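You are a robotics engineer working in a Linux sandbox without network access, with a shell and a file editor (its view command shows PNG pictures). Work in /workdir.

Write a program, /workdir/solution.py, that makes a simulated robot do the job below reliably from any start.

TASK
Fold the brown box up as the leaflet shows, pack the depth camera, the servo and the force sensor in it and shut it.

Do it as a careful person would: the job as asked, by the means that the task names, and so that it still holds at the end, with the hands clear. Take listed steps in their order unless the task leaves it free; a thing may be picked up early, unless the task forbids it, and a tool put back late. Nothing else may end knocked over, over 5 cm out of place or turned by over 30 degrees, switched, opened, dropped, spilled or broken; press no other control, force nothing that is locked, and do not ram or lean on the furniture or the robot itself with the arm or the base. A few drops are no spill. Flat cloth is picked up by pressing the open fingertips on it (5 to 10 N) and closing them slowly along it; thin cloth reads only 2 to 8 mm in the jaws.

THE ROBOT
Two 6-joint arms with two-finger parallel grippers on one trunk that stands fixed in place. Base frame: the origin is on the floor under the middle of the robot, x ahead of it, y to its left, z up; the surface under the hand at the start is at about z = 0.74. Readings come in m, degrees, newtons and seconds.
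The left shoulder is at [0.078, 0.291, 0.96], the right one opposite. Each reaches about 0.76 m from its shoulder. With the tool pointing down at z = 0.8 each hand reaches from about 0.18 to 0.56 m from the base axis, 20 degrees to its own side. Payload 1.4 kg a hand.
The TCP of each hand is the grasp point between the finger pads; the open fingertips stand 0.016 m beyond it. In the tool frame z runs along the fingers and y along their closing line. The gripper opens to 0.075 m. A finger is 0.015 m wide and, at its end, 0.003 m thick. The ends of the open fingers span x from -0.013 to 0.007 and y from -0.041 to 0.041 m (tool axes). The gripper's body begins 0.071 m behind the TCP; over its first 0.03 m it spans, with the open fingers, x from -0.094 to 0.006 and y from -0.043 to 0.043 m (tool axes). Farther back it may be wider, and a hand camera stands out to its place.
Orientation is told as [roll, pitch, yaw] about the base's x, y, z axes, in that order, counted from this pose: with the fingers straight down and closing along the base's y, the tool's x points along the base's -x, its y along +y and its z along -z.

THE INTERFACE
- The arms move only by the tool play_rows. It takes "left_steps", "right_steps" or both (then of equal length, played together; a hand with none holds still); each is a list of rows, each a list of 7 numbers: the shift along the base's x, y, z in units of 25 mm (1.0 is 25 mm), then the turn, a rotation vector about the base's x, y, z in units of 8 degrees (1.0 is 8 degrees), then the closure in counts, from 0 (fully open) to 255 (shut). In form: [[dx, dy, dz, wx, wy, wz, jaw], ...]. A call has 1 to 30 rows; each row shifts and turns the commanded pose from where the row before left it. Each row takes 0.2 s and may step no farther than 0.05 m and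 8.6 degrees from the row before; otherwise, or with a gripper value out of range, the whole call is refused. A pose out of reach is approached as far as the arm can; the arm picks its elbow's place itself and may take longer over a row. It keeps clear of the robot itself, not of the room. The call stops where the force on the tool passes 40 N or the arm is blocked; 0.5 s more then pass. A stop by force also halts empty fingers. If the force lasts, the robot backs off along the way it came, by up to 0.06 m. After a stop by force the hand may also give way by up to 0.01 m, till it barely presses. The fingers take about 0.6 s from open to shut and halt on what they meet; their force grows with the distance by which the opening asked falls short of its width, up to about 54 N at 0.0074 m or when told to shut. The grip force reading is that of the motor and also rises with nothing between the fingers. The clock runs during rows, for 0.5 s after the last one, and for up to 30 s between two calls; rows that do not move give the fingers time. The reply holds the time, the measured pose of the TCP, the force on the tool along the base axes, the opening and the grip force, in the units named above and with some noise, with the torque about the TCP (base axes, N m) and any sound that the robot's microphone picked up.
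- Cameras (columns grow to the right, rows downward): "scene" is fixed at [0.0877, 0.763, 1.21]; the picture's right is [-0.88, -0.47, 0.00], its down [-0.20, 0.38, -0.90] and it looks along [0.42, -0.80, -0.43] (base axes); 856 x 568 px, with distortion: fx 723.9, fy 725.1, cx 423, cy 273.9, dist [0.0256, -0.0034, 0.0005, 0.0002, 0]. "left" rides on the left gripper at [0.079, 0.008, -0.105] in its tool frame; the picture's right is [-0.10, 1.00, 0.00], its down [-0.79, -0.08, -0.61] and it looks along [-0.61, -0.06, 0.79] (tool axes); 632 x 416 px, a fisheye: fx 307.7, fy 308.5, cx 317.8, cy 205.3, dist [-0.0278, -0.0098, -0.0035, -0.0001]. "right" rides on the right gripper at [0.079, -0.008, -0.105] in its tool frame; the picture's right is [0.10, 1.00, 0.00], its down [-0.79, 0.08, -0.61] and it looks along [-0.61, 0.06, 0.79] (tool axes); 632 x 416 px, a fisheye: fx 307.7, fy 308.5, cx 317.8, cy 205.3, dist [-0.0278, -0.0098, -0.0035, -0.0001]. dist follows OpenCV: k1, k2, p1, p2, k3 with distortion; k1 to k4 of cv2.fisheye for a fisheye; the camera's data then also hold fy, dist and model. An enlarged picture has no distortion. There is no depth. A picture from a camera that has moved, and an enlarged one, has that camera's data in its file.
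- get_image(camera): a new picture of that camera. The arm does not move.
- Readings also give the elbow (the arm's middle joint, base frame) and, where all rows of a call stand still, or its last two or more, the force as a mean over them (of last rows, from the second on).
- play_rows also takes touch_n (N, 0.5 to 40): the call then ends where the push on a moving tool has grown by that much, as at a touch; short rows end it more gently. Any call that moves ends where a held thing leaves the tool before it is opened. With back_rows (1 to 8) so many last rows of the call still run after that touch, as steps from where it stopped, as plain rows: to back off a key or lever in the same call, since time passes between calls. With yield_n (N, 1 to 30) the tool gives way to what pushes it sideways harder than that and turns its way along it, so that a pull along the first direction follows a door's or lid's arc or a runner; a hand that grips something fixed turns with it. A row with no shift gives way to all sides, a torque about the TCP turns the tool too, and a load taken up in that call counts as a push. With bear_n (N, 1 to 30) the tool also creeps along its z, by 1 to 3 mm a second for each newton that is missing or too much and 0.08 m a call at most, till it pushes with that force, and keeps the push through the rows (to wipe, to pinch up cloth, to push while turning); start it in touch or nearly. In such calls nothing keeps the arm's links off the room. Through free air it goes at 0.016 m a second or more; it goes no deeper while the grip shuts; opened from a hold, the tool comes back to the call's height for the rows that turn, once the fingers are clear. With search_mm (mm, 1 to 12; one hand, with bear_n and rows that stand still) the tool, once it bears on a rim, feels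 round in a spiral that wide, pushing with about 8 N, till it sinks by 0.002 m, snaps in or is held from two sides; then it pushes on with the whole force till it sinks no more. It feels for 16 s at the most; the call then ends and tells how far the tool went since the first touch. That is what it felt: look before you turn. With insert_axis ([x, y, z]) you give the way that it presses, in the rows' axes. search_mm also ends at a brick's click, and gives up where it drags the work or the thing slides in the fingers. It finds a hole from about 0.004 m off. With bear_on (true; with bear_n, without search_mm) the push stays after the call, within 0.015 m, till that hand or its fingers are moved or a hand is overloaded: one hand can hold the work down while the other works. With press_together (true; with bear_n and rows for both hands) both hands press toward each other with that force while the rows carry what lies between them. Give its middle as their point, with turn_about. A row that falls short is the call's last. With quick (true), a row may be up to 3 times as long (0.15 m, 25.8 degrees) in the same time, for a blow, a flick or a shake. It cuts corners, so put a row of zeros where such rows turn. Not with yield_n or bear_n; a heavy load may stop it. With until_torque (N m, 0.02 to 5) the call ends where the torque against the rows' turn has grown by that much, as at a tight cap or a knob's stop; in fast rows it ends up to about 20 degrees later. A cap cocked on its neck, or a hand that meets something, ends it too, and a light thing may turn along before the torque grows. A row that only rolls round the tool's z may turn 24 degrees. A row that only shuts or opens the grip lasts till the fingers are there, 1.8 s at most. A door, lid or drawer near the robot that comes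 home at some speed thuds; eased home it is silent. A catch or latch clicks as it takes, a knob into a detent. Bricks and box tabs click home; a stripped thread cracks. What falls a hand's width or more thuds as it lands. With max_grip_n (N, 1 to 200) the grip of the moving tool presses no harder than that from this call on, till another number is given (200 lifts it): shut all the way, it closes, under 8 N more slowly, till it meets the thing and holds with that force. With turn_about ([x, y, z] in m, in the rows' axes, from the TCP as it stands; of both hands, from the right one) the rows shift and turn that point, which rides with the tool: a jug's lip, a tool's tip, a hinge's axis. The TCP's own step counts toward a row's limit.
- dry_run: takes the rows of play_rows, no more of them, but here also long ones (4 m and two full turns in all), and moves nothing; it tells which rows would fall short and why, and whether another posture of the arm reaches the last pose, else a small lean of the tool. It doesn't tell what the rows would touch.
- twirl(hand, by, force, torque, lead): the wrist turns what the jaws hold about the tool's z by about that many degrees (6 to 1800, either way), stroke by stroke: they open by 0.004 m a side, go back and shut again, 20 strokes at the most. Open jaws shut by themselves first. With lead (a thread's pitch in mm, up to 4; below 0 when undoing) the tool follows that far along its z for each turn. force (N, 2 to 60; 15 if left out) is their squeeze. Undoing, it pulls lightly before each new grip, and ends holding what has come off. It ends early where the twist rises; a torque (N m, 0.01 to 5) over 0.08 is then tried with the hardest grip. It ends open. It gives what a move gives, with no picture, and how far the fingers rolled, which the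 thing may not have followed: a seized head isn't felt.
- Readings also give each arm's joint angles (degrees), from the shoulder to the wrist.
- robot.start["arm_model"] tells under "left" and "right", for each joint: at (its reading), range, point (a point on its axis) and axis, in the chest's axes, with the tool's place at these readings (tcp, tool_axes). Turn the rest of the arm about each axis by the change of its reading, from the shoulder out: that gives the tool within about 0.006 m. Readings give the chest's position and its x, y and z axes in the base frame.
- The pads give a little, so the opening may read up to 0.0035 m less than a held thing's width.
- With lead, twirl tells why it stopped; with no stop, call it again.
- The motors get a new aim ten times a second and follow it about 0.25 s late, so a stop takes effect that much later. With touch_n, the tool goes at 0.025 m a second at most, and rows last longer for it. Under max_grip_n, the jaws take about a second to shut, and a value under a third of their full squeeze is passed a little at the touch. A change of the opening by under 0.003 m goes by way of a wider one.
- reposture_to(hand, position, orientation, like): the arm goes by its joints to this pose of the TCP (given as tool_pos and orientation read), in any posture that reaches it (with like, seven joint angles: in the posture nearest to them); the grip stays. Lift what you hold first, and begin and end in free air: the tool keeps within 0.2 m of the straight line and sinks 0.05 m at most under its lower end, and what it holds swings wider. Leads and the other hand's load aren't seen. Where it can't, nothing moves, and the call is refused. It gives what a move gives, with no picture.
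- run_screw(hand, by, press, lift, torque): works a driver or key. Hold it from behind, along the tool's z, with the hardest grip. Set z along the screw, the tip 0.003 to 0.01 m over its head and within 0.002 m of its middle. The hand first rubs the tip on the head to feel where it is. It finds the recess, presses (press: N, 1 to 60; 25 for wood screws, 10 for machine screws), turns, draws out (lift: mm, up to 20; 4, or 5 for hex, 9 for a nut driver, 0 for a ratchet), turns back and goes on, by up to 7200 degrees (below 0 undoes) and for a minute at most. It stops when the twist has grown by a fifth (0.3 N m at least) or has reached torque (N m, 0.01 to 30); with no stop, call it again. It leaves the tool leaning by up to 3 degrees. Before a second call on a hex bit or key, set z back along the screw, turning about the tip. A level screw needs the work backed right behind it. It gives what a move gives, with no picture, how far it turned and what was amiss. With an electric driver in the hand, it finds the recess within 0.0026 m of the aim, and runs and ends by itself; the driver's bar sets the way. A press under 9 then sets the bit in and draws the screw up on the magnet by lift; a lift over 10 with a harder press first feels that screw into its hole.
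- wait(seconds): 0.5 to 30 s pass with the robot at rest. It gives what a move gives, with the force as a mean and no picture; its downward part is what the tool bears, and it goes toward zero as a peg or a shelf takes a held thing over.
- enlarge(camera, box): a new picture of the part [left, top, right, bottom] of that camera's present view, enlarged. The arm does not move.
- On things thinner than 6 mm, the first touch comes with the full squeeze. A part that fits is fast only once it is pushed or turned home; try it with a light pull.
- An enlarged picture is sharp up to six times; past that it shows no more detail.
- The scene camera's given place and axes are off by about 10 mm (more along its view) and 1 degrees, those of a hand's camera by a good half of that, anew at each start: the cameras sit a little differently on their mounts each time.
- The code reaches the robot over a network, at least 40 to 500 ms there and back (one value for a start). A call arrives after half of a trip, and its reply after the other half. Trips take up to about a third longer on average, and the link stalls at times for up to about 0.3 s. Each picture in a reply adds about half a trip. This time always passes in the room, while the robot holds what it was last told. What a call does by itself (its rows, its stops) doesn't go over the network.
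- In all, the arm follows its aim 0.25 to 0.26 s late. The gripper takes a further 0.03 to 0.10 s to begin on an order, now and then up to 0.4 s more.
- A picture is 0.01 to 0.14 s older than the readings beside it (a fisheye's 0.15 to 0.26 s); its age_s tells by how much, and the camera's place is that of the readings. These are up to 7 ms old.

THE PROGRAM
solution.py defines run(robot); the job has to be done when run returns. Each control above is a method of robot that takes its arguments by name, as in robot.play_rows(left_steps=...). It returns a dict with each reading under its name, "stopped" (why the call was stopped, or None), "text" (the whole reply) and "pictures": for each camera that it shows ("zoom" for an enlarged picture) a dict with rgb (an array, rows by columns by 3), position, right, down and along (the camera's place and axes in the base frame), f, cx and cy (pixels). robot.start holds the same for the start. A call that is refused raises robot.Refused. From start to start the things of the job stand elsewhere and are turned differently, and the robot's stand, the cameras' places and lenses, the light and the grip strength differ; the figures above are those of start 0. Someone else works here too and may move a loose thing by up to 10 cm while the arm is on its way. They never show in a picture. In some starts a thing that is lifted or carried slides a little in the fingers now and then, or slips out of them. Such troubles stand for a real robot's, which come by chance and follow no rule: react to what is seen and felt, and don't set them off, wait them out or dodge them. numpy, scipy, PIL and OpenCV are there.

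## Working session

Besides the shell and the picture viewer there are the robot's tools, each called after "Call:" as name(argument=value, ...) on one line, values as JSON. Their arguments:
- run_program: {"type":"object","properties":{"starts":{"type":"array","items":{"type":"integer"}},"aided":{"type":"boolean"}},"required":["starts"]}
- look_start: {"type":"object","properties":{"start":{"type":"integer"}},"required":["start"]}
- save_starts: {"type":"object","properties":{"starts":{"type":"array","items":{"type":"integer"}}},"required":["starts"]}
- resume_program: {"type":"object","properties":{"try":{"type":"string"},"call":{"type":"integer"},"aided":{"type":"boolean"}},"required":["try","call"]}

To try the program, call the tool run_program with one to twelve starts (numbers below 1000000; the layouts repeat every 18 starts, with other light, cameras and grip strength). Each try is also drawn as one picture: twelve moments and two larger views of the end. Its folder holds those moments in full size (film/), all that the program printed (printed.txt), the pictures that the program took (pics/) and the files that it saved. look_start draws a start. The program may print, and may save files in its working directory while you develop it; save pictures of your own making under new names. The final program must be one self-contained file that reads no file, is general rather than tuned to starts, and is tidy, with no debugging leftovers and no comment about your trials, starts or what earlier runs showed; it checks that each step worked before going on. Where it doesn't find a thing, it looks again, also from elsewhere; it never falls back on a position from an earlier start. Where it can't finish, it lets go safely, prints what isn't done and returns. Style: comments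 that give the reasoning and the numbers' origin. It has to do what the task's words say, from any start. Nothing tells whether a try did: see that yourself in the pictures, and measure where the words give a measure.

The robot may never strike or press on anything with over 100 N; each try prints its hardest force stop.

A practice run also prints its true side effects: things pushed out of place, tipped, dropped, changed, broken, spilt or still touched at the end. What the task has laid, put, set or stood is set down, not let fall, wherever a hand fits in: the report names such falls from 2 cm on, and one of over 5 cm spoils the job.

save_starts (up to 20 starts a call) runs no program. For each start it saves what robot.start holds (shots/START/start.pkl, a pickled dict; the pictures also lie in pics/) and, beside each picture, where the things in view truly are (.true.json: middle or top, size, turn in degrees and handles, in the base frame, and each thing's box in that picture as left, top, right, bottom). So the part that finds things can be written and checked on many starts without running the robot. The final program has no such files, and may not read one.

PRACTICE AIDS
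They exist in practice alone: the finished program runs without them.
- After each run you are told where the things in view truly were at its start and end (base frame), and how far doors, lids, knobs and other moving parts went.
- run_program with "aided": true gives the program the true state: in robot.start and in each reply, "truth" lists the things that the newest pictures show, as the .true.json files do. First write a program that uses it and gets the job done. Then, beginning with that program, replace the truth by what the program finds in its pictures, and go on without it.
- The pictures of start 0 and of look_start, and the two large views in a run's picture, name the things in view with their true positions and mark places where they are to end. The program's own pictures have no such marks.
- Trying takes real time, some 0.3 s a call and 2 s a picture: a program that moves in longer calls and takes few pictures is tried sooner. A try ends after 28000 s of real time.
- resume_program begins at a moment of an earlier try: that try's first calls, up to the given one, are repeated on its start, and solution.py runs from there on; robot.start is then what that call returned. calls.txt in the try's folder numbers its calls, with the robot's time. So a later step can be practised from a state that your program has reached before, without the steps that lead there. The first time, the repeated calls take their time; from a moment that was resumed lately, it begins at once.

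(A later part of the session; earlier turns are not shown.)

```bash
cd /workdir && cat src/e_arm.py src/f_plan.py
```

```text
# ---------------------------------------------------------------- moving
class Trouble(Exception):
    """A step could not be done."""


class OutOfReach(Trouble):
    """No posture fits a plan."""


class Aim:
    """A true pose of the TCP, the opening in mm, and the force that the hand is to exert at a point."""

    def __init__(self, p, R, gap, force=(0, 0, 0), at=None, torque=(0, 0, 0)):
        self.p, self.R, self.gap = np.asarray(p, float), R, gap
        self.force, self.torque = np.asarray(force, float), np.asarray(torque, float)
        self.at = self.p + R[:, 2] * TIP if at is None else at

    def moved(self, by):
        return Aim(self.p + by, self.R, self.gap, self.force, self.at + by, self.torque)

    def pushing(self, force):
        return Aim(self.p, self.R, self.gap, force, self.at, self.torque)

    def slack(self, gap=None):
        """The same pose with no force, and with another opening if one is given."""
        return Aim(self.p, self.R, self.gap if gap is None else gap, at=self.at)


def tip_aim(point, R, gap, finger=None, force=(0, 0, 0), torque=(0, 0, 0)):
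    """Puts at point the middle between the fingertips, or the pad's end that lies toward finger."""
    side = 0 if finger is None else np.sign(R[:, 1] @ finger)
    return Aim(point - R @ [0, side * gap / 2 * MM, TIP], R, gap, force, point, torque)


class Arm:
    STIFFNESS = np.array([300, 380, 380, 15, 11, 11])     # of the joints, N m per radian

    def __init__(self, name, eye, tracker):
        self.name, self.eye, self.tracker, self.chain = name, eye, tracker, tracker.chains[eye]
        self.side = 1 - 2 * eye
        self.lead = np.zeros(6)        # by which the command must lead the joints in free air
        self.boost = 0                 # N by which it must be told to press harder than is wanted
        self.pressing, self.spots = False, None     # whether it bears on the box, and where it pins it

    def read(self, reply):
        name = self.name
        self.read_p = np.array(reply[name + '_tool_pos'])
        self.read_R = Rotation.from_euler('xyz', reply[name + '_orientation'], degrees=True).as_matrix() @ DOWN
        joints = np.radians(reply[name + '_joint angles'])[Chain.JOINTS]
        q = self.chain.solve(self.read_p, self.read_R, joints)
        self.q = joints if q is None else q
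        self.force = np.array(reply.get(name + '_mean force', reply[name + '_contact_force']))
        self.torque = np.array(reply[name + '_ft_torque'])
        self.gap, self.grip = reply[name + '_finger_gap'] / MM, reply[name + '_finger_force']

    def resync(self):
        """After a stop the robot goes on from where the hand is."""
        self.told_p, self.told_R, self.told_q = self.read_p, self.read_R, self.q

    def pose(self, q=None):
        return self.chain.true(self.q if q is None else q, self.tracker.errors(self.eye))[:2]

    def tip(self, finger=None):
        p, R = self.pose()
        side = 0 if finger is None else np.sign(R[:, 1] @ finger)
        return p + R @ [0, side * self.gap / 2 * MM, TIP]

    def joints(self, aim, near=None):
        return self.chain.solve(aim.p, aim.R, self.q if near is None else near, self.tracker.errors(self.eye))

    def strain(self, q, aim):
        """How far the command must lead the soft joints for the hand to exert the aim's force."""
        axes, points = self.chain.forward(q)[2:]
        return (axes * (cross(aim.at - points, aim.force) + aim.torque)).sum(1) / self.STIFFNESS

    def boosted(self, aim):
        """The arm's big joints press harder by boost. It acts at the wrist, which needs none."""
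        more, wrist = -Z * self.boost, aim.p + aim.R @ [-0.044, 0, -0.2]
        return Aim(aim.p, aim.R, aim.gap, aim.force + more, aim.at, aim.torque + cross(wrist - aim.at, more))

    def bearing(self, aim):
        """An aim that presses down, at the height where the hand now rests."""
        return self.boosted(aim.moved(Z * (self.pose()[0] - aim.p)))

    def keep_up(self, press):
        """Corrects the boost by the force as read. That lags for the joints' friction, so it isn't trusted all the way."""
        self.boost = max(self.boost + np.clip(0.6 * (press - self.force[2]), -7, 4), -press / 2)

    def rows(self, way, step, swing):
        """Rows through a way of (joint angles, opening)."""
        rows = []
        for q, gap in way:
            q = np.clip(q, *(self.chain.range + [0.005, -0.005]).T)
            p, R = self.chain.forward(q)[:2]
            shift, spin = p - self.told_p, np.degrees(rotvec(R @ self.told_R.T))
            count = int(max(norm(shift) / (step * MM), norm(spin) / swing)) + 1
            for k in range(1, count + 1):
                now = self.told_gap + (gap - self.told_gap) * k / count
                rows.append([*shift / count / 0.025, *spin / count / 8, np.clip(255 * (1 - now / OPEN), 0, 255)])
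            self.told_p, self.told_R, self.told_q, self.told_gap = p, R, q, gap
        return np.array(rows).tolist()


class Rig:
    """Both arms and their cameras."""

    def __init__(self, robot, start):
        self.robot, self.clicks, self.still = robot, 0, True
        self.struck = False            # whether the last rows were stopped by a force
        self.shy = 0                   # mm more to keep from the trunk, if the robot balks at a way
        names = ('left', 'right')
        self.tracker = Tracker([Chain(start['arm_model'][n], start['chest position']) for n in names], [])
        self.arms = [Arm(name, eye, self.tracker) for eye, name in enumerate(names)]
        self.take(start)
        for arm in self.arms:
            arm.resync()
            arm.told_gap = OPEN
            picture = start['pictures'][arm.name]
            axes = Rotation.from_matrix(np.transpose([picture[k] for k in ('right', 'down', 'along')]))
            self.tracker.mounts.append((arm.read_R.T @ (picture['position'] - arm.read_p),
                                        arm.read_R.T @ axes.as_matrix()))

    def take(self, reply):
        for arm in self.arms:
            arm.read(reply)
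        self.clicks += reply.get('text', '').count('click')
        return reply

    def wait(self, seconds):
        self.take(self.robot.wait(seconds=seconds))
        self.still = True

    def rest(self):
        """The arm creeps on for a second after its last row, and a picture is 0.2 s old."""
        if not self.still:
            self.wait(0.5)

    def play(self, ways, step=40, swing=8, **options):
        """Plays ways of joint angles for one or both arms. False if it was cut short."""
        rows = {arm: arm.rows(way, step, swing) for arm, way in ways.items()}
        count, self.still = max(map(len, rows.values())), False
        for own in rows.values():
            own += [[0] * 6 + own[-1][6:]] * (count - len(own))
        for first in range(0, count, 30):
            steps = {arm.name + '_steps': own[first:first + 30] for arm, own in rows.items()}
            reply = self.take(self.robot.play_rows(**steps, **options))
            self.struck = 'force' in (reply['stopped'] or '')
            if reply['stopped'] or 'out of reach' in reply['text']:
                for arm in ways:
                    arm.resync()
                self.shy = min(self.shy + 4 * ("robot's body" in reply['text']), 12)
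                return False
        return True

    def way(self, arm, aims):
        way, q = [], arm.q
        for aim in aims:
            q = arm.joints(aim, q)
            if arm.chain.margin(q) < -5:
                raise OutOfReach(f'the {arm.name} arm cannot reach its place')
            way.append((q + arm.strain(q, aim) + arm.lead, aim.gap))
        return way

    def move(self, arm, *aims, **options):
        return self.play({arm: self.way(arm, aims)}, **options)

    def leave(self, arm, *aims):
        """Takes a hand away from the work, leaning if need be. If that is stopped, it goes on, or it would drag the box."""
        for _ in range(2):
            postures = [loose_joints(arm, aim, arm.q) for aim in aims]
            if self.play({arm: [(q + arm.strain(q, aim), aim.gap) for q, aim in zip(postures, aims)]}, step=10):
                break
            aims = [aim for aim in aims[:-1] if aim.at[2] > arm.tip()[2] - 0.03 and not aim.force.any()] + [aims[-1]]

    def settle(self, arm, aim, within=1.5):
        """Makes up for the joints' friction and for a light load. A full correction would overshoot."""
        q = loose_joints(arm, aim, arm.q)
        strain = arm.strain(q, aim)
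        for _ in range(3):
            self.rest()
            arm.lead = arm.lead + 0.7 * (arm.told_q - strain - arm.q - arm.lead)
            if norm(arm.pose()[0] - aim.p) < within * MM:
                break
            self.play({arm: [(q + strain + arm.lead, aim.gap)]})

    def jaws(self, arm, gap, **options):
        self.play({arm: [(arm.told_q, gap)]}, **options)

    def bear(self, arm, aim):
        """Presses down with the aim's force on whatever the fingertips meet there. Slack in the
        joints makes the height uncertain, so it is taken from the readings, as is the force.
        The fingertips must have met it before the force is put on, or they would slide off their place."""
        press, arm.boost, height = -aim.force[2], 0, np.inf
        for depth in (2, 5, 8, 11):
            self.move(arm, aim.slack().moved(-Z * depth * MM), step=12)
            sunk, height = height - arm.pose()[0][2], arm.pose()[0][2]
            if arm.force[2] > 5 or (sunk < 1.5 * MM and depth > 5):
                break
        for _ in range(4):
            height = arm.pose()[0][2]
            self.move(arm, arm.bearing(aim), step=8)
            if height - arm.pose()[0][2] < 2 * MM:
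                arm.keep_up(press)
            if arm.force[2] > 0.85 * press:
                break
        if arm.force[2] < 0.3 * press:
            raise OutOfReach(f'the {arm.name} hand does not come to bear on the box')

    def picture(self, arm):
        return self.robot.get_image(camera=arm.name)['pictures'][arm.name]


# ---------------------------------------------------------------- choosing postures
def hand_distance(p, R, gap, points):
    """About how far (mm) points are from a hand. Its shape is taken from pictures of it."""
    x, y, z = ((points - p) @ R).T / MM
    back = TIP / MM - z                                  # counted from the fingertips
    beside = np.abs(y) - gap / 2                         # counted from the pads
    thick = np.interp(back, [0, 35, 52, 66], [3.5, 12, 22, 33])
    finger = np.max([-back, back - 88, x - 6, (-6 - back - x) * 0.7, -88 - x, -beside, (beside - thick) * 0.9], 0)
    rail = np.max([80 - back, back - 108, x - 6, -94 - x, np.abs(y) - 46], 0)
    motor = np.max([100 - back, back - 230, np.hypot(x + 46, y) - 32], 0)
    camera = np.max([np.abs(back - 148) - 17, x - 104, -40 - x, np.abs(y) - 20], 0)
    return np.min([finger, rail, motor, camera], 0)


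def hand_corners(p, R, gap):
    """The corners of a hand that can come lowest, other than the fingertips."""
    corners = [(x, s * y, 16 - back) for s in (1, -1) for x, y, back in (
        (6, gap / 2 + 33, 66), (-85, gap / 2 + 33, 66), (-50, gap / 2 + 15, 45), (104, 20, 148), (90, 20, 131))]
    return p + np.array(corners) * MM @ R.T


def facing(closing, camera=1, roll=0.0, pitch=0.0):
    """Tool axes: fingers down and closing along the level way closing, the camera to its left
    (1) or right (-1). pitch leans the hand toward its camera, roll then leans it toward closing."""
    x = camera * cross(Z, closing)
    R = np.transpose([x, cross(-Z, x), -Z])
    return turn(cross(Z, closing), roll) @ turn(cross(Z, x), pitch) @ R


def home_joints(arm, aim):
    """A first guess of the joint angles for an aim."""
    reach = aim.p - 0.17 * aim.R[:, 2] - 0.044 * aim.R[:, 0] - arm.chain.point[0]
    heading = np.arctan2(reach[1], reach[0])
    x = rot(-Z * heading) @ aim.R[:, 0]
    return np.array([-heading, 0.7, 1.1, 1.0, 1.57, np.arctan2(-x[1], -x[0] - 0.5 * x[2])])


def arm_balls(arm, q):
    """Balls (middles, radii) that hold a hand, its camera and its forearm."""
    p, R, _, joints = arm.chain.forward(q)
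    hand = np.array([(0, 8, 10), (-15, 35, 39), (-44, 90, 56), (-44, 150, 60), (88, 148, 22)]) * MM
    middles = [p + R @ [x, 0, TIP - back] for x, back, _ in hand] + [joints[4]]
    middles += [joints[3] + (joints[2] - joints[3]) * part for part in (0, 0.3, 0.6, 1)]
    return np.array(middles), np.r_[hand[:, 2], 0.058, 0.072, 0.05, 0.06, 0.06]


def apart(balls, others):
    return (norm(balls[0][:, None] - others[0]) - balls[1][:, None] - others[1]).min(initial=1) / MM


def off_trunk(p, R):
    """By how much (mm) the wrist and the camera keep out of the space that the robot guards round its trunk."""
    wrist, camera = p + R @ [-0.044, 0, -0.169], p + R @ [0.088, 0, -0.132]
    return min(wrist[0] - np.interp(wrist[2], [0.96, 1], [0.25, 0.19]), camera[0] - 0.16) / MM


def box_points(shape, skip=()):
    use = ~np.isin(EDGE_PANEL, [PANELS[name].index for name in skip if name in PANELS])
    return np.einsum('nij,nj->ni', shape.R[EDGE_PANEL[use]], EDGE_AT[use]) + shape.t[EDGE_PANEL[use]]


def thing_points(name, place):
    """Points round the top of a thing that lies at place (x, y, yaw)."""
    long, wide = THINGS[name][0]
    rim = ring(long) if long == wide else np.clip(ring(60), [-long * MM, -wide * MM], [long * MM, wide * MM])
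    return np.c_[rim, np.full(len(rim), 0.02)] @ rot(Z * place[2]).T + [*place[:2], TABLE]


class Crease:
    """Axes at a panel's crease, fixed to its parent: out from the crease, along it, and up."""

    def __init__(self, shape, name):
        panel = PANELS[name]
        R, t = shape.R[panel.parent.index], shape.t[panel.parent.index]
        self.at, self.out, self.up = R @ panel.at + t, R @ panel.out, R[:, 2]
        self.axis = R @ panel.axis
        self.angle, self.length = shape.angle[panel.index], panel.length

    def point(self, out, up, along=0.0):
        return self.at + (out * self.out + up * self.up + along * self.axis) * MM


def sind(degrees):
    return np.sin(np.radians(degrees))


def cosd(degrees):
    return np.cos(np.radians(degrees))


def loose_joints(arm, aim, near=None):
    """Joint angles for a pose in passing: where it is out of reach, the hand leans toward the arm's foot."""
    tip = aim.p + aim.R[:, 2] * TIP
    about = unit(cross(Z, arm.chain.point[0] - tip))
    for lean in range(0, 70, 5):
        R = turn(about, lean) @ aim.R
        eased = Aim(tip - R[:, 2] * TIP, R, aim.gap)
        q = arm.joints(eased, home_joints(arm, eased) if near is None or near[2] < 0.6 else near)
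        if q is not None and q[2] > 0.6 and q[3] < arm.chain.range[3, 1] - 0.04:
            return np.clip(q, *(arm.chain.range + [0.03, -0.03]).T)
    raise OutOfReach(f'the {arm.name} arm cannot reach its place')


def joint_line(stops, gap):
    """A way straight through postures, in steps of 7 degrees at the most."""
    way = []
    for a, b in zip(stops, stops[1:]):
        way += [(q, gap) for q in np.linspace(a, b, int(np.abs(b - a).max() / 0.12) + 2)[1:]]
    return way


def leaning(arm, point, yaw, lean):
    """Tool axes for a hand over point: turned by yaw from its easiest bearing, and leaning toward its arm's foot."""
    home = unit((arm.chain.point[0] - point) * [1, 1, 0])
    return turn(cross(Z, home), lean) @ turn(Z, yaw) @ facing(cross(home, Z))


NO_BALLS = np.zeros((0, 3)), np.zeros(0)


class Action:
    """A plan with the arm and the settings that were chosen for it."""

    def __init__(self, arm, plan, settings, postures):
        self.arm, self.plan, self.settings, self.postures = arm, plan, settings, postures

    def aims(self, box):
        return self.plan(box, *self.settings)

    def balls(self):
        middles, radii = zip(*[arm_balls(self.arm, q) for q in self.postures])
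        return np.vstack(middles), np.hstack(radii)
```

```bash
cd /workdir && cat src/g_work.py
```

```text
# ---------------------------------------------------------------- getting about
class Worker(Rig):
    """The robot, with what it knows of the table: it looks, and takes its hands to their work."""

    def __init__(self, robot, start):
        super().__init__(robot, start)
        self.casts = {}
        self.leaflet, self.edge = np.zeros((0, 3)), None
        self.things = {}               # name: x, y, yaw as last seen

    @property
    def box(self):
        return self.tracker.shape()

    def angle(self, name):
        return self.box.angle[PANELS[name].index]

    def bent(self, name):
        """A panel's angle; the inner wall's is counted from the front wall, and the lid's from the base."""
        return self.angle(name) + (name == 'inner') * self.angle('top') + (name == 'lid') * self.angle('back')

    def other(self, arm):
        return self.arms[1 - arm.eye]

    def other_balls(self, arm, extra=0.0):
        middles, radii = arm_balls(self.other(arm), self.other(arm).q)
        return middles, radii + extra

    def on_table(self, points):
        """How far (mm) points lie behind the table's edge."""
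        return (points[..., :2] @ self.edge[0] - self.edge[1]) / MM

    # ---- looking

    def view(self, arm):
        self.rest()
        alone = arm.gap > OPEN - 3 and self.parked(self.other(arm))
        return View(arm.eye, self.picture(arm), arm.q, self.casts[arm.eye], alone * self.tracker.unhidden[arm.eye])

    def tour(self, poses, middle=(0, 0)):
        """Pictures from poses (x, y, z, yaw, lean) of the left hand and the mirrored ones of the right."""
        shots = []
        for x, y, z, yaw, lean in poses:
            aims = [Aim([middle[0] + x, middle[1] + y * arm.side, z],
                        turn(X, -lean * arm.side) @ turn(Z, yaw * arm.side) @ DOWN, OPEN) for arm in self.arms]
            self.play({arm: joint_line([arm.q, loose_joints(arm, aim)], OPEN) for arm, aim in zip(self.arms, aims)})
            self.wait(0.7)
            shots += [(arm.eye, self.picture(arm), arm.q) for arm in self.arms]
        return shots

    def overview(self):
        """Views of the whole table from high above it."""
        shots = self.tour([(0.32, 0.24, 1.02, 0, 0), (0.34, 0.27, 1.0, 80, 0), (0.4, 0.24, 1.0, -45, 0),
                           (0.4, 0.18, 0.98, -90, 0)])
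        for eye in (0, 1):
            self.casts.setdefault(eye, tint([shot[1] for shot in shots[eye::2]]))
        return [View(*shot, self.casts[shot[0]]) for shot in shots]

    def locate_box(self, views):
        tracker = self.tracker
        place = Map(tracker, views, cell=6 * MM).find_box(tracker.x[tracker.BOX], 180 if self.edge is None else 60)
        if place is None:
            raise Trouble('the box is not to be seen')
        tracker.x[tracker.PLACE] = place
        tracker.loosen()

    def survey(self):
        """Finds all that is on the table. The flat blank serves as a target to calibrate the arms on."""
        views = self.overview()
        self.locate_box(views)
        middle = np.clip(self.box.point('base', [0, 55, 0])[:2], [0.38, -0.1], [0.48, 0.1])
        low = [(-0.03, 0.15, 0.9, -90, 20), (-0.06, 0.13, 0.84, -10, 30), (-0.05, 0.19, 0.86, 70, 0), (-0.06, 0.2, 0.95, 0, 0)]
        views += [View(*shot, self.casts[shot[0]]) for shot in self.tour(low, middle)]
        for eye in (0, 1):
            self.tracker.see_fingers(views[eye::2])
        if sum(self.tracker.follow(view) for view in views) < len(views) / 2:
            raise Trouble('the blank does not look as it should')
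        table = Map(self.tracker, views)
        self.leaflet, self.edge = table.find_leaflet(), table.find_edge()
        self.note_things(table)

    def note_things(self, table):
        table.allowed = self.on_table(table.places) > 10
        places = {name: table.find_thing(name) for name in THINGS}
        self.things = {name: place for name, place in places.items() if place is not None}

    def doubt(self, spread):
        """The creases that have been worked on may be off by so many degrees."""
        for name in list(PANELS)[1:]:
            # The narrow top is too small to be told from the inner wall that hangs on it.
            if (self.angle(name) > 5 or self.tracker.spread(name) > 3) and name not in ('top', *self.tracker.fixed):
                self.tracker.guess(name, self.angle(name), max(spread, self.tracker.spread(name)))

    def look_round(self):
        """Finds the box and the things anew, after something was not as expected."""
        self.park(*self.arms)
        views = self.overview()
        self.locate_box(views)
        self.doubt(25)
        if self.angle('back') > 5:
            self.tracker.sweep_lid(views)
            self.locate_box(views)
            self.tracker.sweep_lid(views)
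        if not self.tracker.follow(*views[::-1]):
            raise Trouble('the box does not look as it should')
        self.note_things(Map(self.tracker, views))

    def look(self, arm, guesses=(), views=()):
        """Brings the box up to date from where a hand is, or from views that it has just taken.
        guesses: (crease, its likely angle, give or take)."""
        for guess in guesses:
            self.tracker.guess(*guess)
        self.tracker.loosen()
        views = views or [self.view(arm)]
        if not self.tracker.follow(*views):
            self.doubt(9)
            if not self.tracker.follow(*views):
                raise Trouble('the box is not as it was expected')

    # ---- finding room

    def obstacles(self, touched=()):
        """Points on all that stands up from the table, but for what is to be touched."""
        box = box_points(self.box, touched)
        things = [thing_points(name, place) for name, place in self.things.items() if name not in touched]
        return np.vstack([box[box[:, 2] > TABLE + 8 * MM], self.leaflet, *things])

    def clearance(self, arm, q, gap, points, balls):
        """The least room (mm) that a posture leaves to points, to balls, to the table and to the trunk."""
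        p, R = arm.pose(q)
        own = arm_balls(arm, q)
        return min(hand_distance(p, R, gap, points).min(initial=99), apart((own[0][5:], own[1][5:]), (points, 0)) + 10,
                   (hand_corners(p, R, gap)[:, 2].min() - TABLE) / MM - CARD, apart(own, balls) - 3,
                   2 * (off_trunk(*arm.chain.forward(q)[:2]) - self.shy))

    @staticmethod
    def postures(arm, aims):
        """Joint angles for the aims, or None if a joint would come within 2 degrees of its limit."""
        postures = [home_joints(arm, aims[0])]
        for aim in aims:
            postures.append(arm.joints(aim, postures[-1]))
            if arm.chain.ease(postures[-1]) < 2 or arm.chain.margin(postures[-1] + arm.strain(postures[-1], aim)) < 1:
                return None
        return postures[1:]

    def choose(self, plan, options, touched=(), busy=NO_BALLS):
        """The best of options (cost, arm, settings) for plan(box, *settings), which gives aims.
        Joints near their limits and less than 10 mm of room add to the cost."""
        box, points, best = self.box, self.obstacles(touched), (40, None)
        for cost, arm, settings in sorted(options, key=lambda option: option[0]):
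            if cost >= best[0]:
                break
            aims = plan(box, *settings)
            aims = aims[:-1:len(aims) // 8 + 1] + aims[-1:]
            postures = self.postures(arm, aims)
            if postures:
                margin = min(map(arm.chain.ease, postures))
                room = min(self.clearance(arm, q, aim.gap, points, busy) for q, aim in zip(postures, aims))
                cost += 0.6 * max(0, 12 - margin) + 1.5 * max(0, 10 - room)
                if cost < best[0]:
                    best = cost, Action(arm, plan, settings, postures)
                    self.rated = cost, margin, room
        if best[1] is None:
            raise OutOfReach('no posture reaches the work')
        return best[1]

    def route(self, arm, aim):
        """The shortest of a few ways to an aim that keeps clear of everything."""
        here, goal = Aim(*arm.pose(), aim.gap), loose_joints(arm, aim)
        points, balls = self.obstacles(), self.other_balls(arm)
        stops = [[]]
        for height in (0.83, 0.88, 0.97):
            ups = [loose_joints(arm, end.moved(Z * max(0, height - end.p[2]) * part), q)
                   for end, q, part in ((here, arm.q, 0.5), (here, arm.q, 1), (aim, goal, 1), (aim, goal, 0.5))]
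            aside = loose_joints(arm, self.parking(arm))
            stops += [ups, ups[:2] + [np.r_[aside[:5], q[5]] for q in (arm.q, goal)] + ups[2:]]

        def room(q):
            return min(self.clearance(arm, q, aim.gap, points, balls), (arm.pose(q)[0][2] - TIP - TABLE) / MM)

        def cost(way):
            # Near the box the steps are short, so that no thin wall fits between two of them.
            postures = [arm.q]
            for q, _ in way:
                low = min(arm.pose(end)[0][2] for end in (postures[-1], q)) < points[:, 2].max(initial=TABLE) + 0.04
                postures += list(np.linspace(postures[-1], q, 5 if low else 2)[1:])
            return len(way) + 8 * max(0, enough - min(map(room, postures[1:])))

        enough, best = min(10, room(arm.q) - 1, room(goal) - 1), (np.inf, None)
        for way in sorted((joint_line([arm.q, *between, goal], aim.gap) for between in stops), key=len):
            if len(way) < best[0]:
                best = min(best, (cost(way), way), key=lambda rated: rated[0])
        return best[1]

    def travel(self, arm, aim):
        self.ease_off(arm)
        arm.lead = np.zeros(6)
        for _ in range(3):
            through = self.play({arm: self.route(arm, aim)})
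            if self.struck:
                break
            # Rows are steps from the robot's command, which can't be read. In free air it is where the hand is.
            self.rest()
            if through and norm(arm.read_p - arm.told_p) < 0.014 and norm(rotvec(arm.read_R @ arm.told_R.T)) < 0.07:
                return
            arm.resync()
        raise Trouble(f'the {arm.name} arm was held up on its way')

    def ease_off(self, arm):
        """Takes a pressing hand off the box without dragging it, and up over its walls."""
        if arm.pressing:
            arm.pressing, arm.spots = False, None
            here = Aim(*arm.pose(), arm.told_gap)
            self.play({arm: [(arm.q, here.gap), (loose_joints(arm, here.moved(Z * max(0.03, TABLE + 0.06 - here.at[2])), arm.q), here.gap)]}, step=15)

    @staticmethod
    def parking(arm):
        return Aim([0.25, 0.42 * arm.side, 0.98], DOWN, OPEN)

    def parked(self, arm):
        return norm(arm.pose()[0] - self.parking(arm).p) < 0.04

    def park(self, *arms):
        for arm in arms:
            if not self.parked(arm):
                self.travel(arm, self.parking(arm).slack(arm.told_gap))

    def begin(self, action):
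        """Takes the hand to the action's first aim, looks at the box from there, and gives the aims
        for the box as seen: what is left of the arm's errors is the same in the look and in the work."""
        arm = action.arm
        for _ in range(2):
            first = action.aims(self.box)[0]
            self.travel(arm, first)
            self.look(arm)
            aims = action.aims(self.box)
            if norm(aims[0].p - first.p) < 0.015:
                self.settle(arm, aims[0])
                return aims
        raise Trouble('the box was moved')

    def alone(self, plan, options, touched=()):
        """Chooses and begins an action that needs only one hand."""
        action = self.choose(plan, options, touched)
        self.park(self.other(action.arm))
        return action, self.begin(action)

    def hold_down(self, action, spots, press):
        """The other hand pins the box to the table at one of spots, out of the action's way."""
        arm, busy = self.other(action.arm), action.balls()
        if arm.pressing and arm.spots == spots and apart(arm_balls(arm, arm.q), busy) > 15:
            return
        self.park(action.arm)

        def plan(box, spot, yaw, lean):
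            at = box.point(spot[0], [*spot[1:], CARD])
            aim = tip_aim(at, leaning(arm, at, yaw, lean), 0, force=-press * Z)
            return [aim.slack().moved(Z * 0.05), aim]

        options = [(0.1 * lean + 0.01 * abs(yaw) + rank, arm, (spot, yaw, lean))
                   for rank, spot in enumerate(spots) if self.on_table(self.box.point(spot[0], [*spot[1:], 0])) > 10
                   for yaw in (0, 45, -45, 90, -90) for lean in (0, 15, 25)]
        aim = self.begin(self.choose(plan, options, [spot[0] for spot in spots], (busy[0], busy[1] + 0.008)))[1]
        self.bear(arm, aim)
        arm.pressing, arm.spots = True, spots
```

```bash
cd /workdir && cat src/h_carry.py
```

```text
# ---------------------------------------------------------------- moving the things and the blank
def laid(points, place):
    """2-D points of the flat blank, or of a thing, when it lies at place (x, y, yaw)."""
    return points[:, :2] @ rot(Z * place[2])[:2, :2].T + place[:2]


class Packer(Worker):
    GRIP = 30          # N: ample for things of 0.1 kg, and gentle on them

    def work_place(self, borne):
        """Where the blank is best worked on: straight across the robot, where both arms reach all its
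        creases, as far as the leaflet allows, and so that the table bears those of its points (mm) that are pressed on."""
        now = self.tracker.x[Tracker.PLACE]
        ideal = np.array([0.41, -0.07 * np.sign(np.cos(now[2])), np.rint(now[2] / np.pi) * np.pi])
        borne = np.array([*mirrored([(92, -120), (92, 69), (0, 170)]), *borne]) * MM
        foot = self.leaflet[self.leaflet[:, 2] < TABLE + 0.01, :2]

        def cost(off):
            room = norm(laid(RIM_AT, ideal + off)[:, None] - foot).min(initial=1) / MM
            return (((off / [0.03, 0.06, 0.25]) ** 2).sum() + max(0, 30 - room) / 3
                    + max(0, 12 - self.on_table(laid(borne, ideal + off)).min()) / 3)

        return ideal + min(np.mgrid[-0.05:0.11:17j, -0.14:0.14:15j, -0.8:0.8:21j].reshape(3, -1).T, key=cost)

    def drag_way(self):
        """The blank's places on its way to the work place. It is drawn off the leaflet before it turns."""
        now, part = self.tracker.x[Tracker.PLACE], np.linspace(0, 1, 9)[:, None]
        return now + (self.place - now) * part ** [0.7 if self.place[0] < now[0] else 1.3, 1, 1.2]

    def off_place(self):
        """How far (mm) the box's ends are from where they are to be."""
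        ends = np.array([(0, -0.1), (0, 0.2)])
        return norm(laid(ends, self.place) - laid(ends, self.tracker.x[Tracker.PLACE])).max() / MM

    def drag(self):
        """Slides the box to its work place under the fingertips of both hands, which grip the card
        better than the card grips the table. The farther apart they stand, the better they turn it."""
        press, box, ways, places = 15, self.box, {}, self.drag_way()
        turns = np.degrees(places[:, 2] - places[4, 2])
        ahead = (-35, -15, 0) if self.angle('front') > 5 else (-100,) if self.bent('inner') > 3 else (-145, -95)

        def path(v):
            return np.array([[*laid(np.array([(0, v * MM)]), place)[0], box.t[0][2] + CARD * MM] for place in places])

        for arm, spots in zip(self.roles(), (ahead, (225, 195, 160))):
            def plan(_, v, yaw, lean):
                return [tip_aim(at, turn(Z, by) @ leaning(arm, path(v)[4], yaw, lean), 0) for at, by in zip(path(v), turns)]

            options = [(4 * rank + 0.1 * abs(lean - 15) + 0.02 * abs(yaw), arm, (v, yaw, lean))
                       for rank, v in enumerate(spots) if self.on_table(path(v)).min() > 12
                       for yaw in (0, 45, -45, 90, -90) for lean in (0, 15, 25, 35)]
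            ways[arm] = self.choose(plan, options).aims(box)
        self.park(self.roles()[0])
        for arm in self.roles()[::-1]:
            self.travel(arm, ways[arm][0].moved(Z * 0.05))
        self.look(arm)
        if norm(self.box.t[0] - box.t[0]) > 0.015:
            return
        for arm, aims in ways.items():
            arm.pressing = True
            self.bear(arm, aims[0].pushing(-press * Z))
        # The hands are soft sideways: each is told a pull, which grows as long as it lags.
        pulls, starts = {arm: 0.45 * press for arm in ways}, {arm: arm.tip() for arm in ways}
        for k in np.minimum(range(1, len(places) + 2), len(places) - 1):
            ahead = {arm: unit(aims[k].at - aims[k - 1].at) for arm, aims in ways.items()}
            if not self.play({arm: self.way(arm, [arm.bearing(aims[k].pushing(pulls[arm] * ahead[arm] - press * Z))])
                              for arm, aims in ways.items()}, step=8):
                break
            for arm, aims in ways.items():
                lag = (aims[k].at - aims[0].at - arm.tip() + starts[arm]) @ ahead[arm] / MM + 4
                pulls[arm] = np.clip(pulls[arm] + 0.15 * lag, 0, 0.85 * press)
                arm.keep_up(press)
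        self.play({arm: [(arm.q, 0)] + self.way(arm, [Aim(*arm.pose(), 0).moved(Z * 0.06)]) for arm in ways}, step=15)
        for arm in ways:
            arm.pressing = False
            self.look(arm)

    def roles(self):
        """The arm on the side of the front wall, and the one on the side of the lid."""
        return self.arms if self.box.R[0][1, 1] < 0 else self.arms[::-1]

    def in_the_way(self, name, at):
        """Whether a thing at a point would be swept by the blank, or hinder the fingers round it."""
        room = np.array([norm(laid(EDGE_AT, place) - at[:2]).min() for place in self.drag_way()]) / MM - THINGS[name][0][0]
        return room[-1] < 35 or room[1:].min() < min(15, room[0]) or inside(
            laid(np.array(mirrored([(90, -160), (90, 270)])) * MM, self.place), at[:2])

    def set_aside(self, name):
        """Puts a thing on the nearest free spot that is within easy reach."""
        at = self.things[name]
        others = np.vstack([self.leaflet[:, :2]] + [place[:2] for other, place in self.things.items() if other != name])
        foot, spots = self.arms[int(at[1] < 0)].chain.point[0][:2], []
        for spot in sorted(np.mgrid[0.28:0.55:0.02, -0.5:0.51:0.02].reshape(2, -1).T, key=lambda spot: norm(spot - at[:2])):
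            if (len(spots) < 3 and norm(spot - foot) < 0.44 and self.on_table(spot) > 60
                    and norm(others - spot).min(initial=1) > 0.095
                    and not any(self.in_the_way(name, spot + off) for off in ring(15)[::12])):
                spots.append(spot)
        turns = np.radians([0, 40, -40, 80, -80])
        self.carry(name, [(abs(by), lambda box, spot=spot, by=by: np.r_[spot, box.t[0][2], self.things[name][2] + by])
                          for spot in spots for by in turns])

    def pack(self, name):
        """The camera lies along the back wall, the other two side by side before it: that leaves
        room for the fingers round each, and for the wings and the flap along the walls."""
        box = self.box
        if name == 'depth camera':
            u, v = 0, 33
        else:
            across = {other: box.local(np.r_[place[:2], TABLE])[0] for other, place in self.things.items()}
            mate = ({'servo', 'force sensor'} - {name}).pop()
            u, v = np.copysign(39, -across[mate] if self.packed(mate) else across[name] - across.get(mate, 0)), -13
        turns = np.radians(range(0, 360, 45 if name == 'force sensor' else 180))
        try:
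            self.carry(name, [(0, lambda box, by=by: np.r_[box.point('base', [u, v, CARD]), box.state[5] + by]) for by in turns])
        except OutOfReach:
            self.set_aside(name)

    def packed(self, name):
        """Whether a thing was last seen inside the walls, clear of the wings' and the flap's way."""
        return name in self.things and (np.abs(self.box.local(thing_points(name, self.things[name]))[:, :2] - [0, 2]) < [80, 56]).all()

    def see_thing(self, view, name, near):
        """Notes where a view shows a thing, sought within 14 cm of a point."""
        place = Map(self.tracker, [view], near[:2], (0.14, 0.14), 2 * MM).find_thing(name)
        if place is None:
            self.things.pop(name, None)
            raise Trouble(f'the {name} is not where it was expected')
        self.things[name] = place

    def carry(self, name, goals):
        """Picks a thing up and sets it down at one of goals: (cost, function of the box that gives x, y, z, yaw)."""
        (long, wide), rough = THINGS[name][0], self.things[name]

        def plan(box, yaw, pitch, goal):
            place, to = self.things[name], goal(box)
            own = rough[2] + (place[2] - rough[2] + np.pi / 2) % np.pi - np.pi / 2
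            R = facing(rot(Z * own) @ turn(Z, yaw) @ Y, 1, 0, pitch)
            low = (6 + 6 * sind(abs(pitch))) * MM          # the fingertips stay above any card
            take = tip_aim(np.r_[place[:2], box.t[0][2] + low], R, min(OPEN, 2 * wide + 26))
            leave = tip_aim(to[:3] + Z * low, rot(Z * (to[3] - own)) @ R, 2 * wide + 9)
            return [take.slack(OPEN).moved(-R[:, 2] * 0.07), take, leave.moved(Z * 0.055), leave]

        yaws = [(0, yaw) for yaw in range(0, 360, 30)] if long == wide else [
            (0.4 * abs(off), side + off) for side in (0, 180) for off in (0, 15, -15)]
        if name == 'servo':
            yaws += [(cost + 12, yaw + 90) for cost, yaw in yaws]
        arm = self.arms[int(rough[1] < 0)]
        action = self.choose(plan, [(cost + extra + 0.15 * abs(pitch), arm, (yaw, pitch, goal)) for cost, yaw in yaws
                                    for pitch in (0, 15, 30, 40, 47, -15, -30) for extra, goal in goals], [name])
        self.park(self.other(arm))
        self.travel(arm, action.aims(self.box)[0])
        view = self.view(arm)
        self.see_thing(view, name, rough)
        if norm(self.things[name][:2] - rough[:2]) > 0.025:
            return
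        hover, take, over, leave = action.aims(self.box)
        way = self.carry_way(arm, name, take, leave)
        self.settle(arm, hover, 1.5)
        if not self.move(arm, take, step=10, touch_n=15):
            self.move(arm, hover)
            raise Trouble(f'the fingers met something on their way to the {name}')
        self.jaws(arm, 0, max_grip_n=self.GRIP)
        held = 1.2 * wide < arm.gap < 62 and self.play({arm: way}, step=20) and arm.gap > 1.2 * wide
        if held:
            # The box may have been moved meanwhile; if it can't be seen past the thing, it is taken to be where it was.
            self.tracker.loosen()
            self.tracker.follow(self.view(arm))
            over, leave = action.aims(self.box)[2:]
            self.settle(arm, leave.slack(0).moved(Z * (arm.pose()[0][2] - leave.p[2])), 1.5)
            self.move(arm, leave.slack(0).moved(-Z * 2 * MM), step=10, touch_n=12)
        elif arm.gap > 1.2 * wide:
            self.move(arm, Aim(*arm.pose(), 0).moved(Z * (take.p[2] - arm.pose()[0][2])), step=10, touch_n=12)
        here = Aim(*arm.pose(), min(OPEN, arm.gap + 11))
        self.jaws(arm, here.gap)
        self.play({arm: [(loose_joints(arm, here.moved(Z * up), arm.q), gap)
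                         for up, gap in ((0.025, here.gap), (0.05, here.gap), (0.09, OPEN))]}, step=15)
        view = self.view(arm)
        self.tracker.loosen()
        self.tracker.follow(view)
        self.see_thing(view, name, here.p)

    def carry_way(self, arm, name, take, leave):
        """A way for a held thing that stays as low as it can and over the table, in case it
        slips: straight, or round either end of the raised lid."""
        box, points, balls = self.box, self.obstacles([name]), self.other_balls(arm)
        first = arm.joints(take, home_joints(arm, take))
        reach = np.array(THINGS[name][0]) * MM + 0.012
        own = rot(Z * self.things[name][2])
        whole = np.degrees(rotvec(leave.R @ take.R.T)[2])
        # Beside the lid the hand is narrowest with its jaws closing across the box.
        narrow = np.degrees(box.state[5] - np.arctan2(take.R[1, 1], take.R[0, 1]))
        narrow = (narrow - whole / 2 + 90) % 180 - 90 + whole / 2
        start, end = box.local(take.at)[1], box.local(leave.at)[1]

        def by_way_of(u):
            corners = [np.r_[box.point('base', [u, v, 0])[:2], narrow] for v in (min(start, 200), end) if u]
            corners = [np.r_[take.at[:2], 0], *corners, np.r_[leave.at[:2], whole]]
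            stops = [corners[0]] + [stop for a, b in zip(corners, corners[1:])
                                    for stop in np.linspace(a, b, int(norm((b - a) / [0.02, 0.02, 12])) + 2)[1:]]
            q, lifts, aims, cost = first, [], [], 0
            for x, y, by in stops:
                aims.append(tip_aim(np.array([x, y, take.at[2]]), turn(Z, by) @ take.R, leave.gap))
                under = (np.abs((points - aims[-1].at) @ turn(Z, by) @ own)[:, :2] < reach).all(1)
                lift = points[under, 2].max(initial=TABLE + 4 * MM) - TABLE + 0.018
                for lift in np.arange(lift, lift + 0.2, 0.02):
                    q = loose_joints(arm, aims[-1].moved(Z * lift), q)
                    if self.clearance(arm, q, leave.gap, points, balls) > 3:
                        break
                lifts.append(lift)
                cost += 0.02 + lift + 0.3 * (self.on_table(np.array([x, y])) < 15)
            way = [(first + arm.lead, 0)]
            for k, aim in enumerate(aims):
                way.append((loose_joints(arm, aim.moved(Z * max(lifts[max(0, k - 2):k + 3])), way[-1][0]), 0))
            return cost, way

        ways = []
        for u in (0, 150, -150):
            with suppress(OutOfReach):
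                ways.append(by_way_of(u))
        if not ways:
            raise OutOfReach(f'the {name} cannot be carried there')
        return min(ways, key=lambda rated: rated[0])[1]
```

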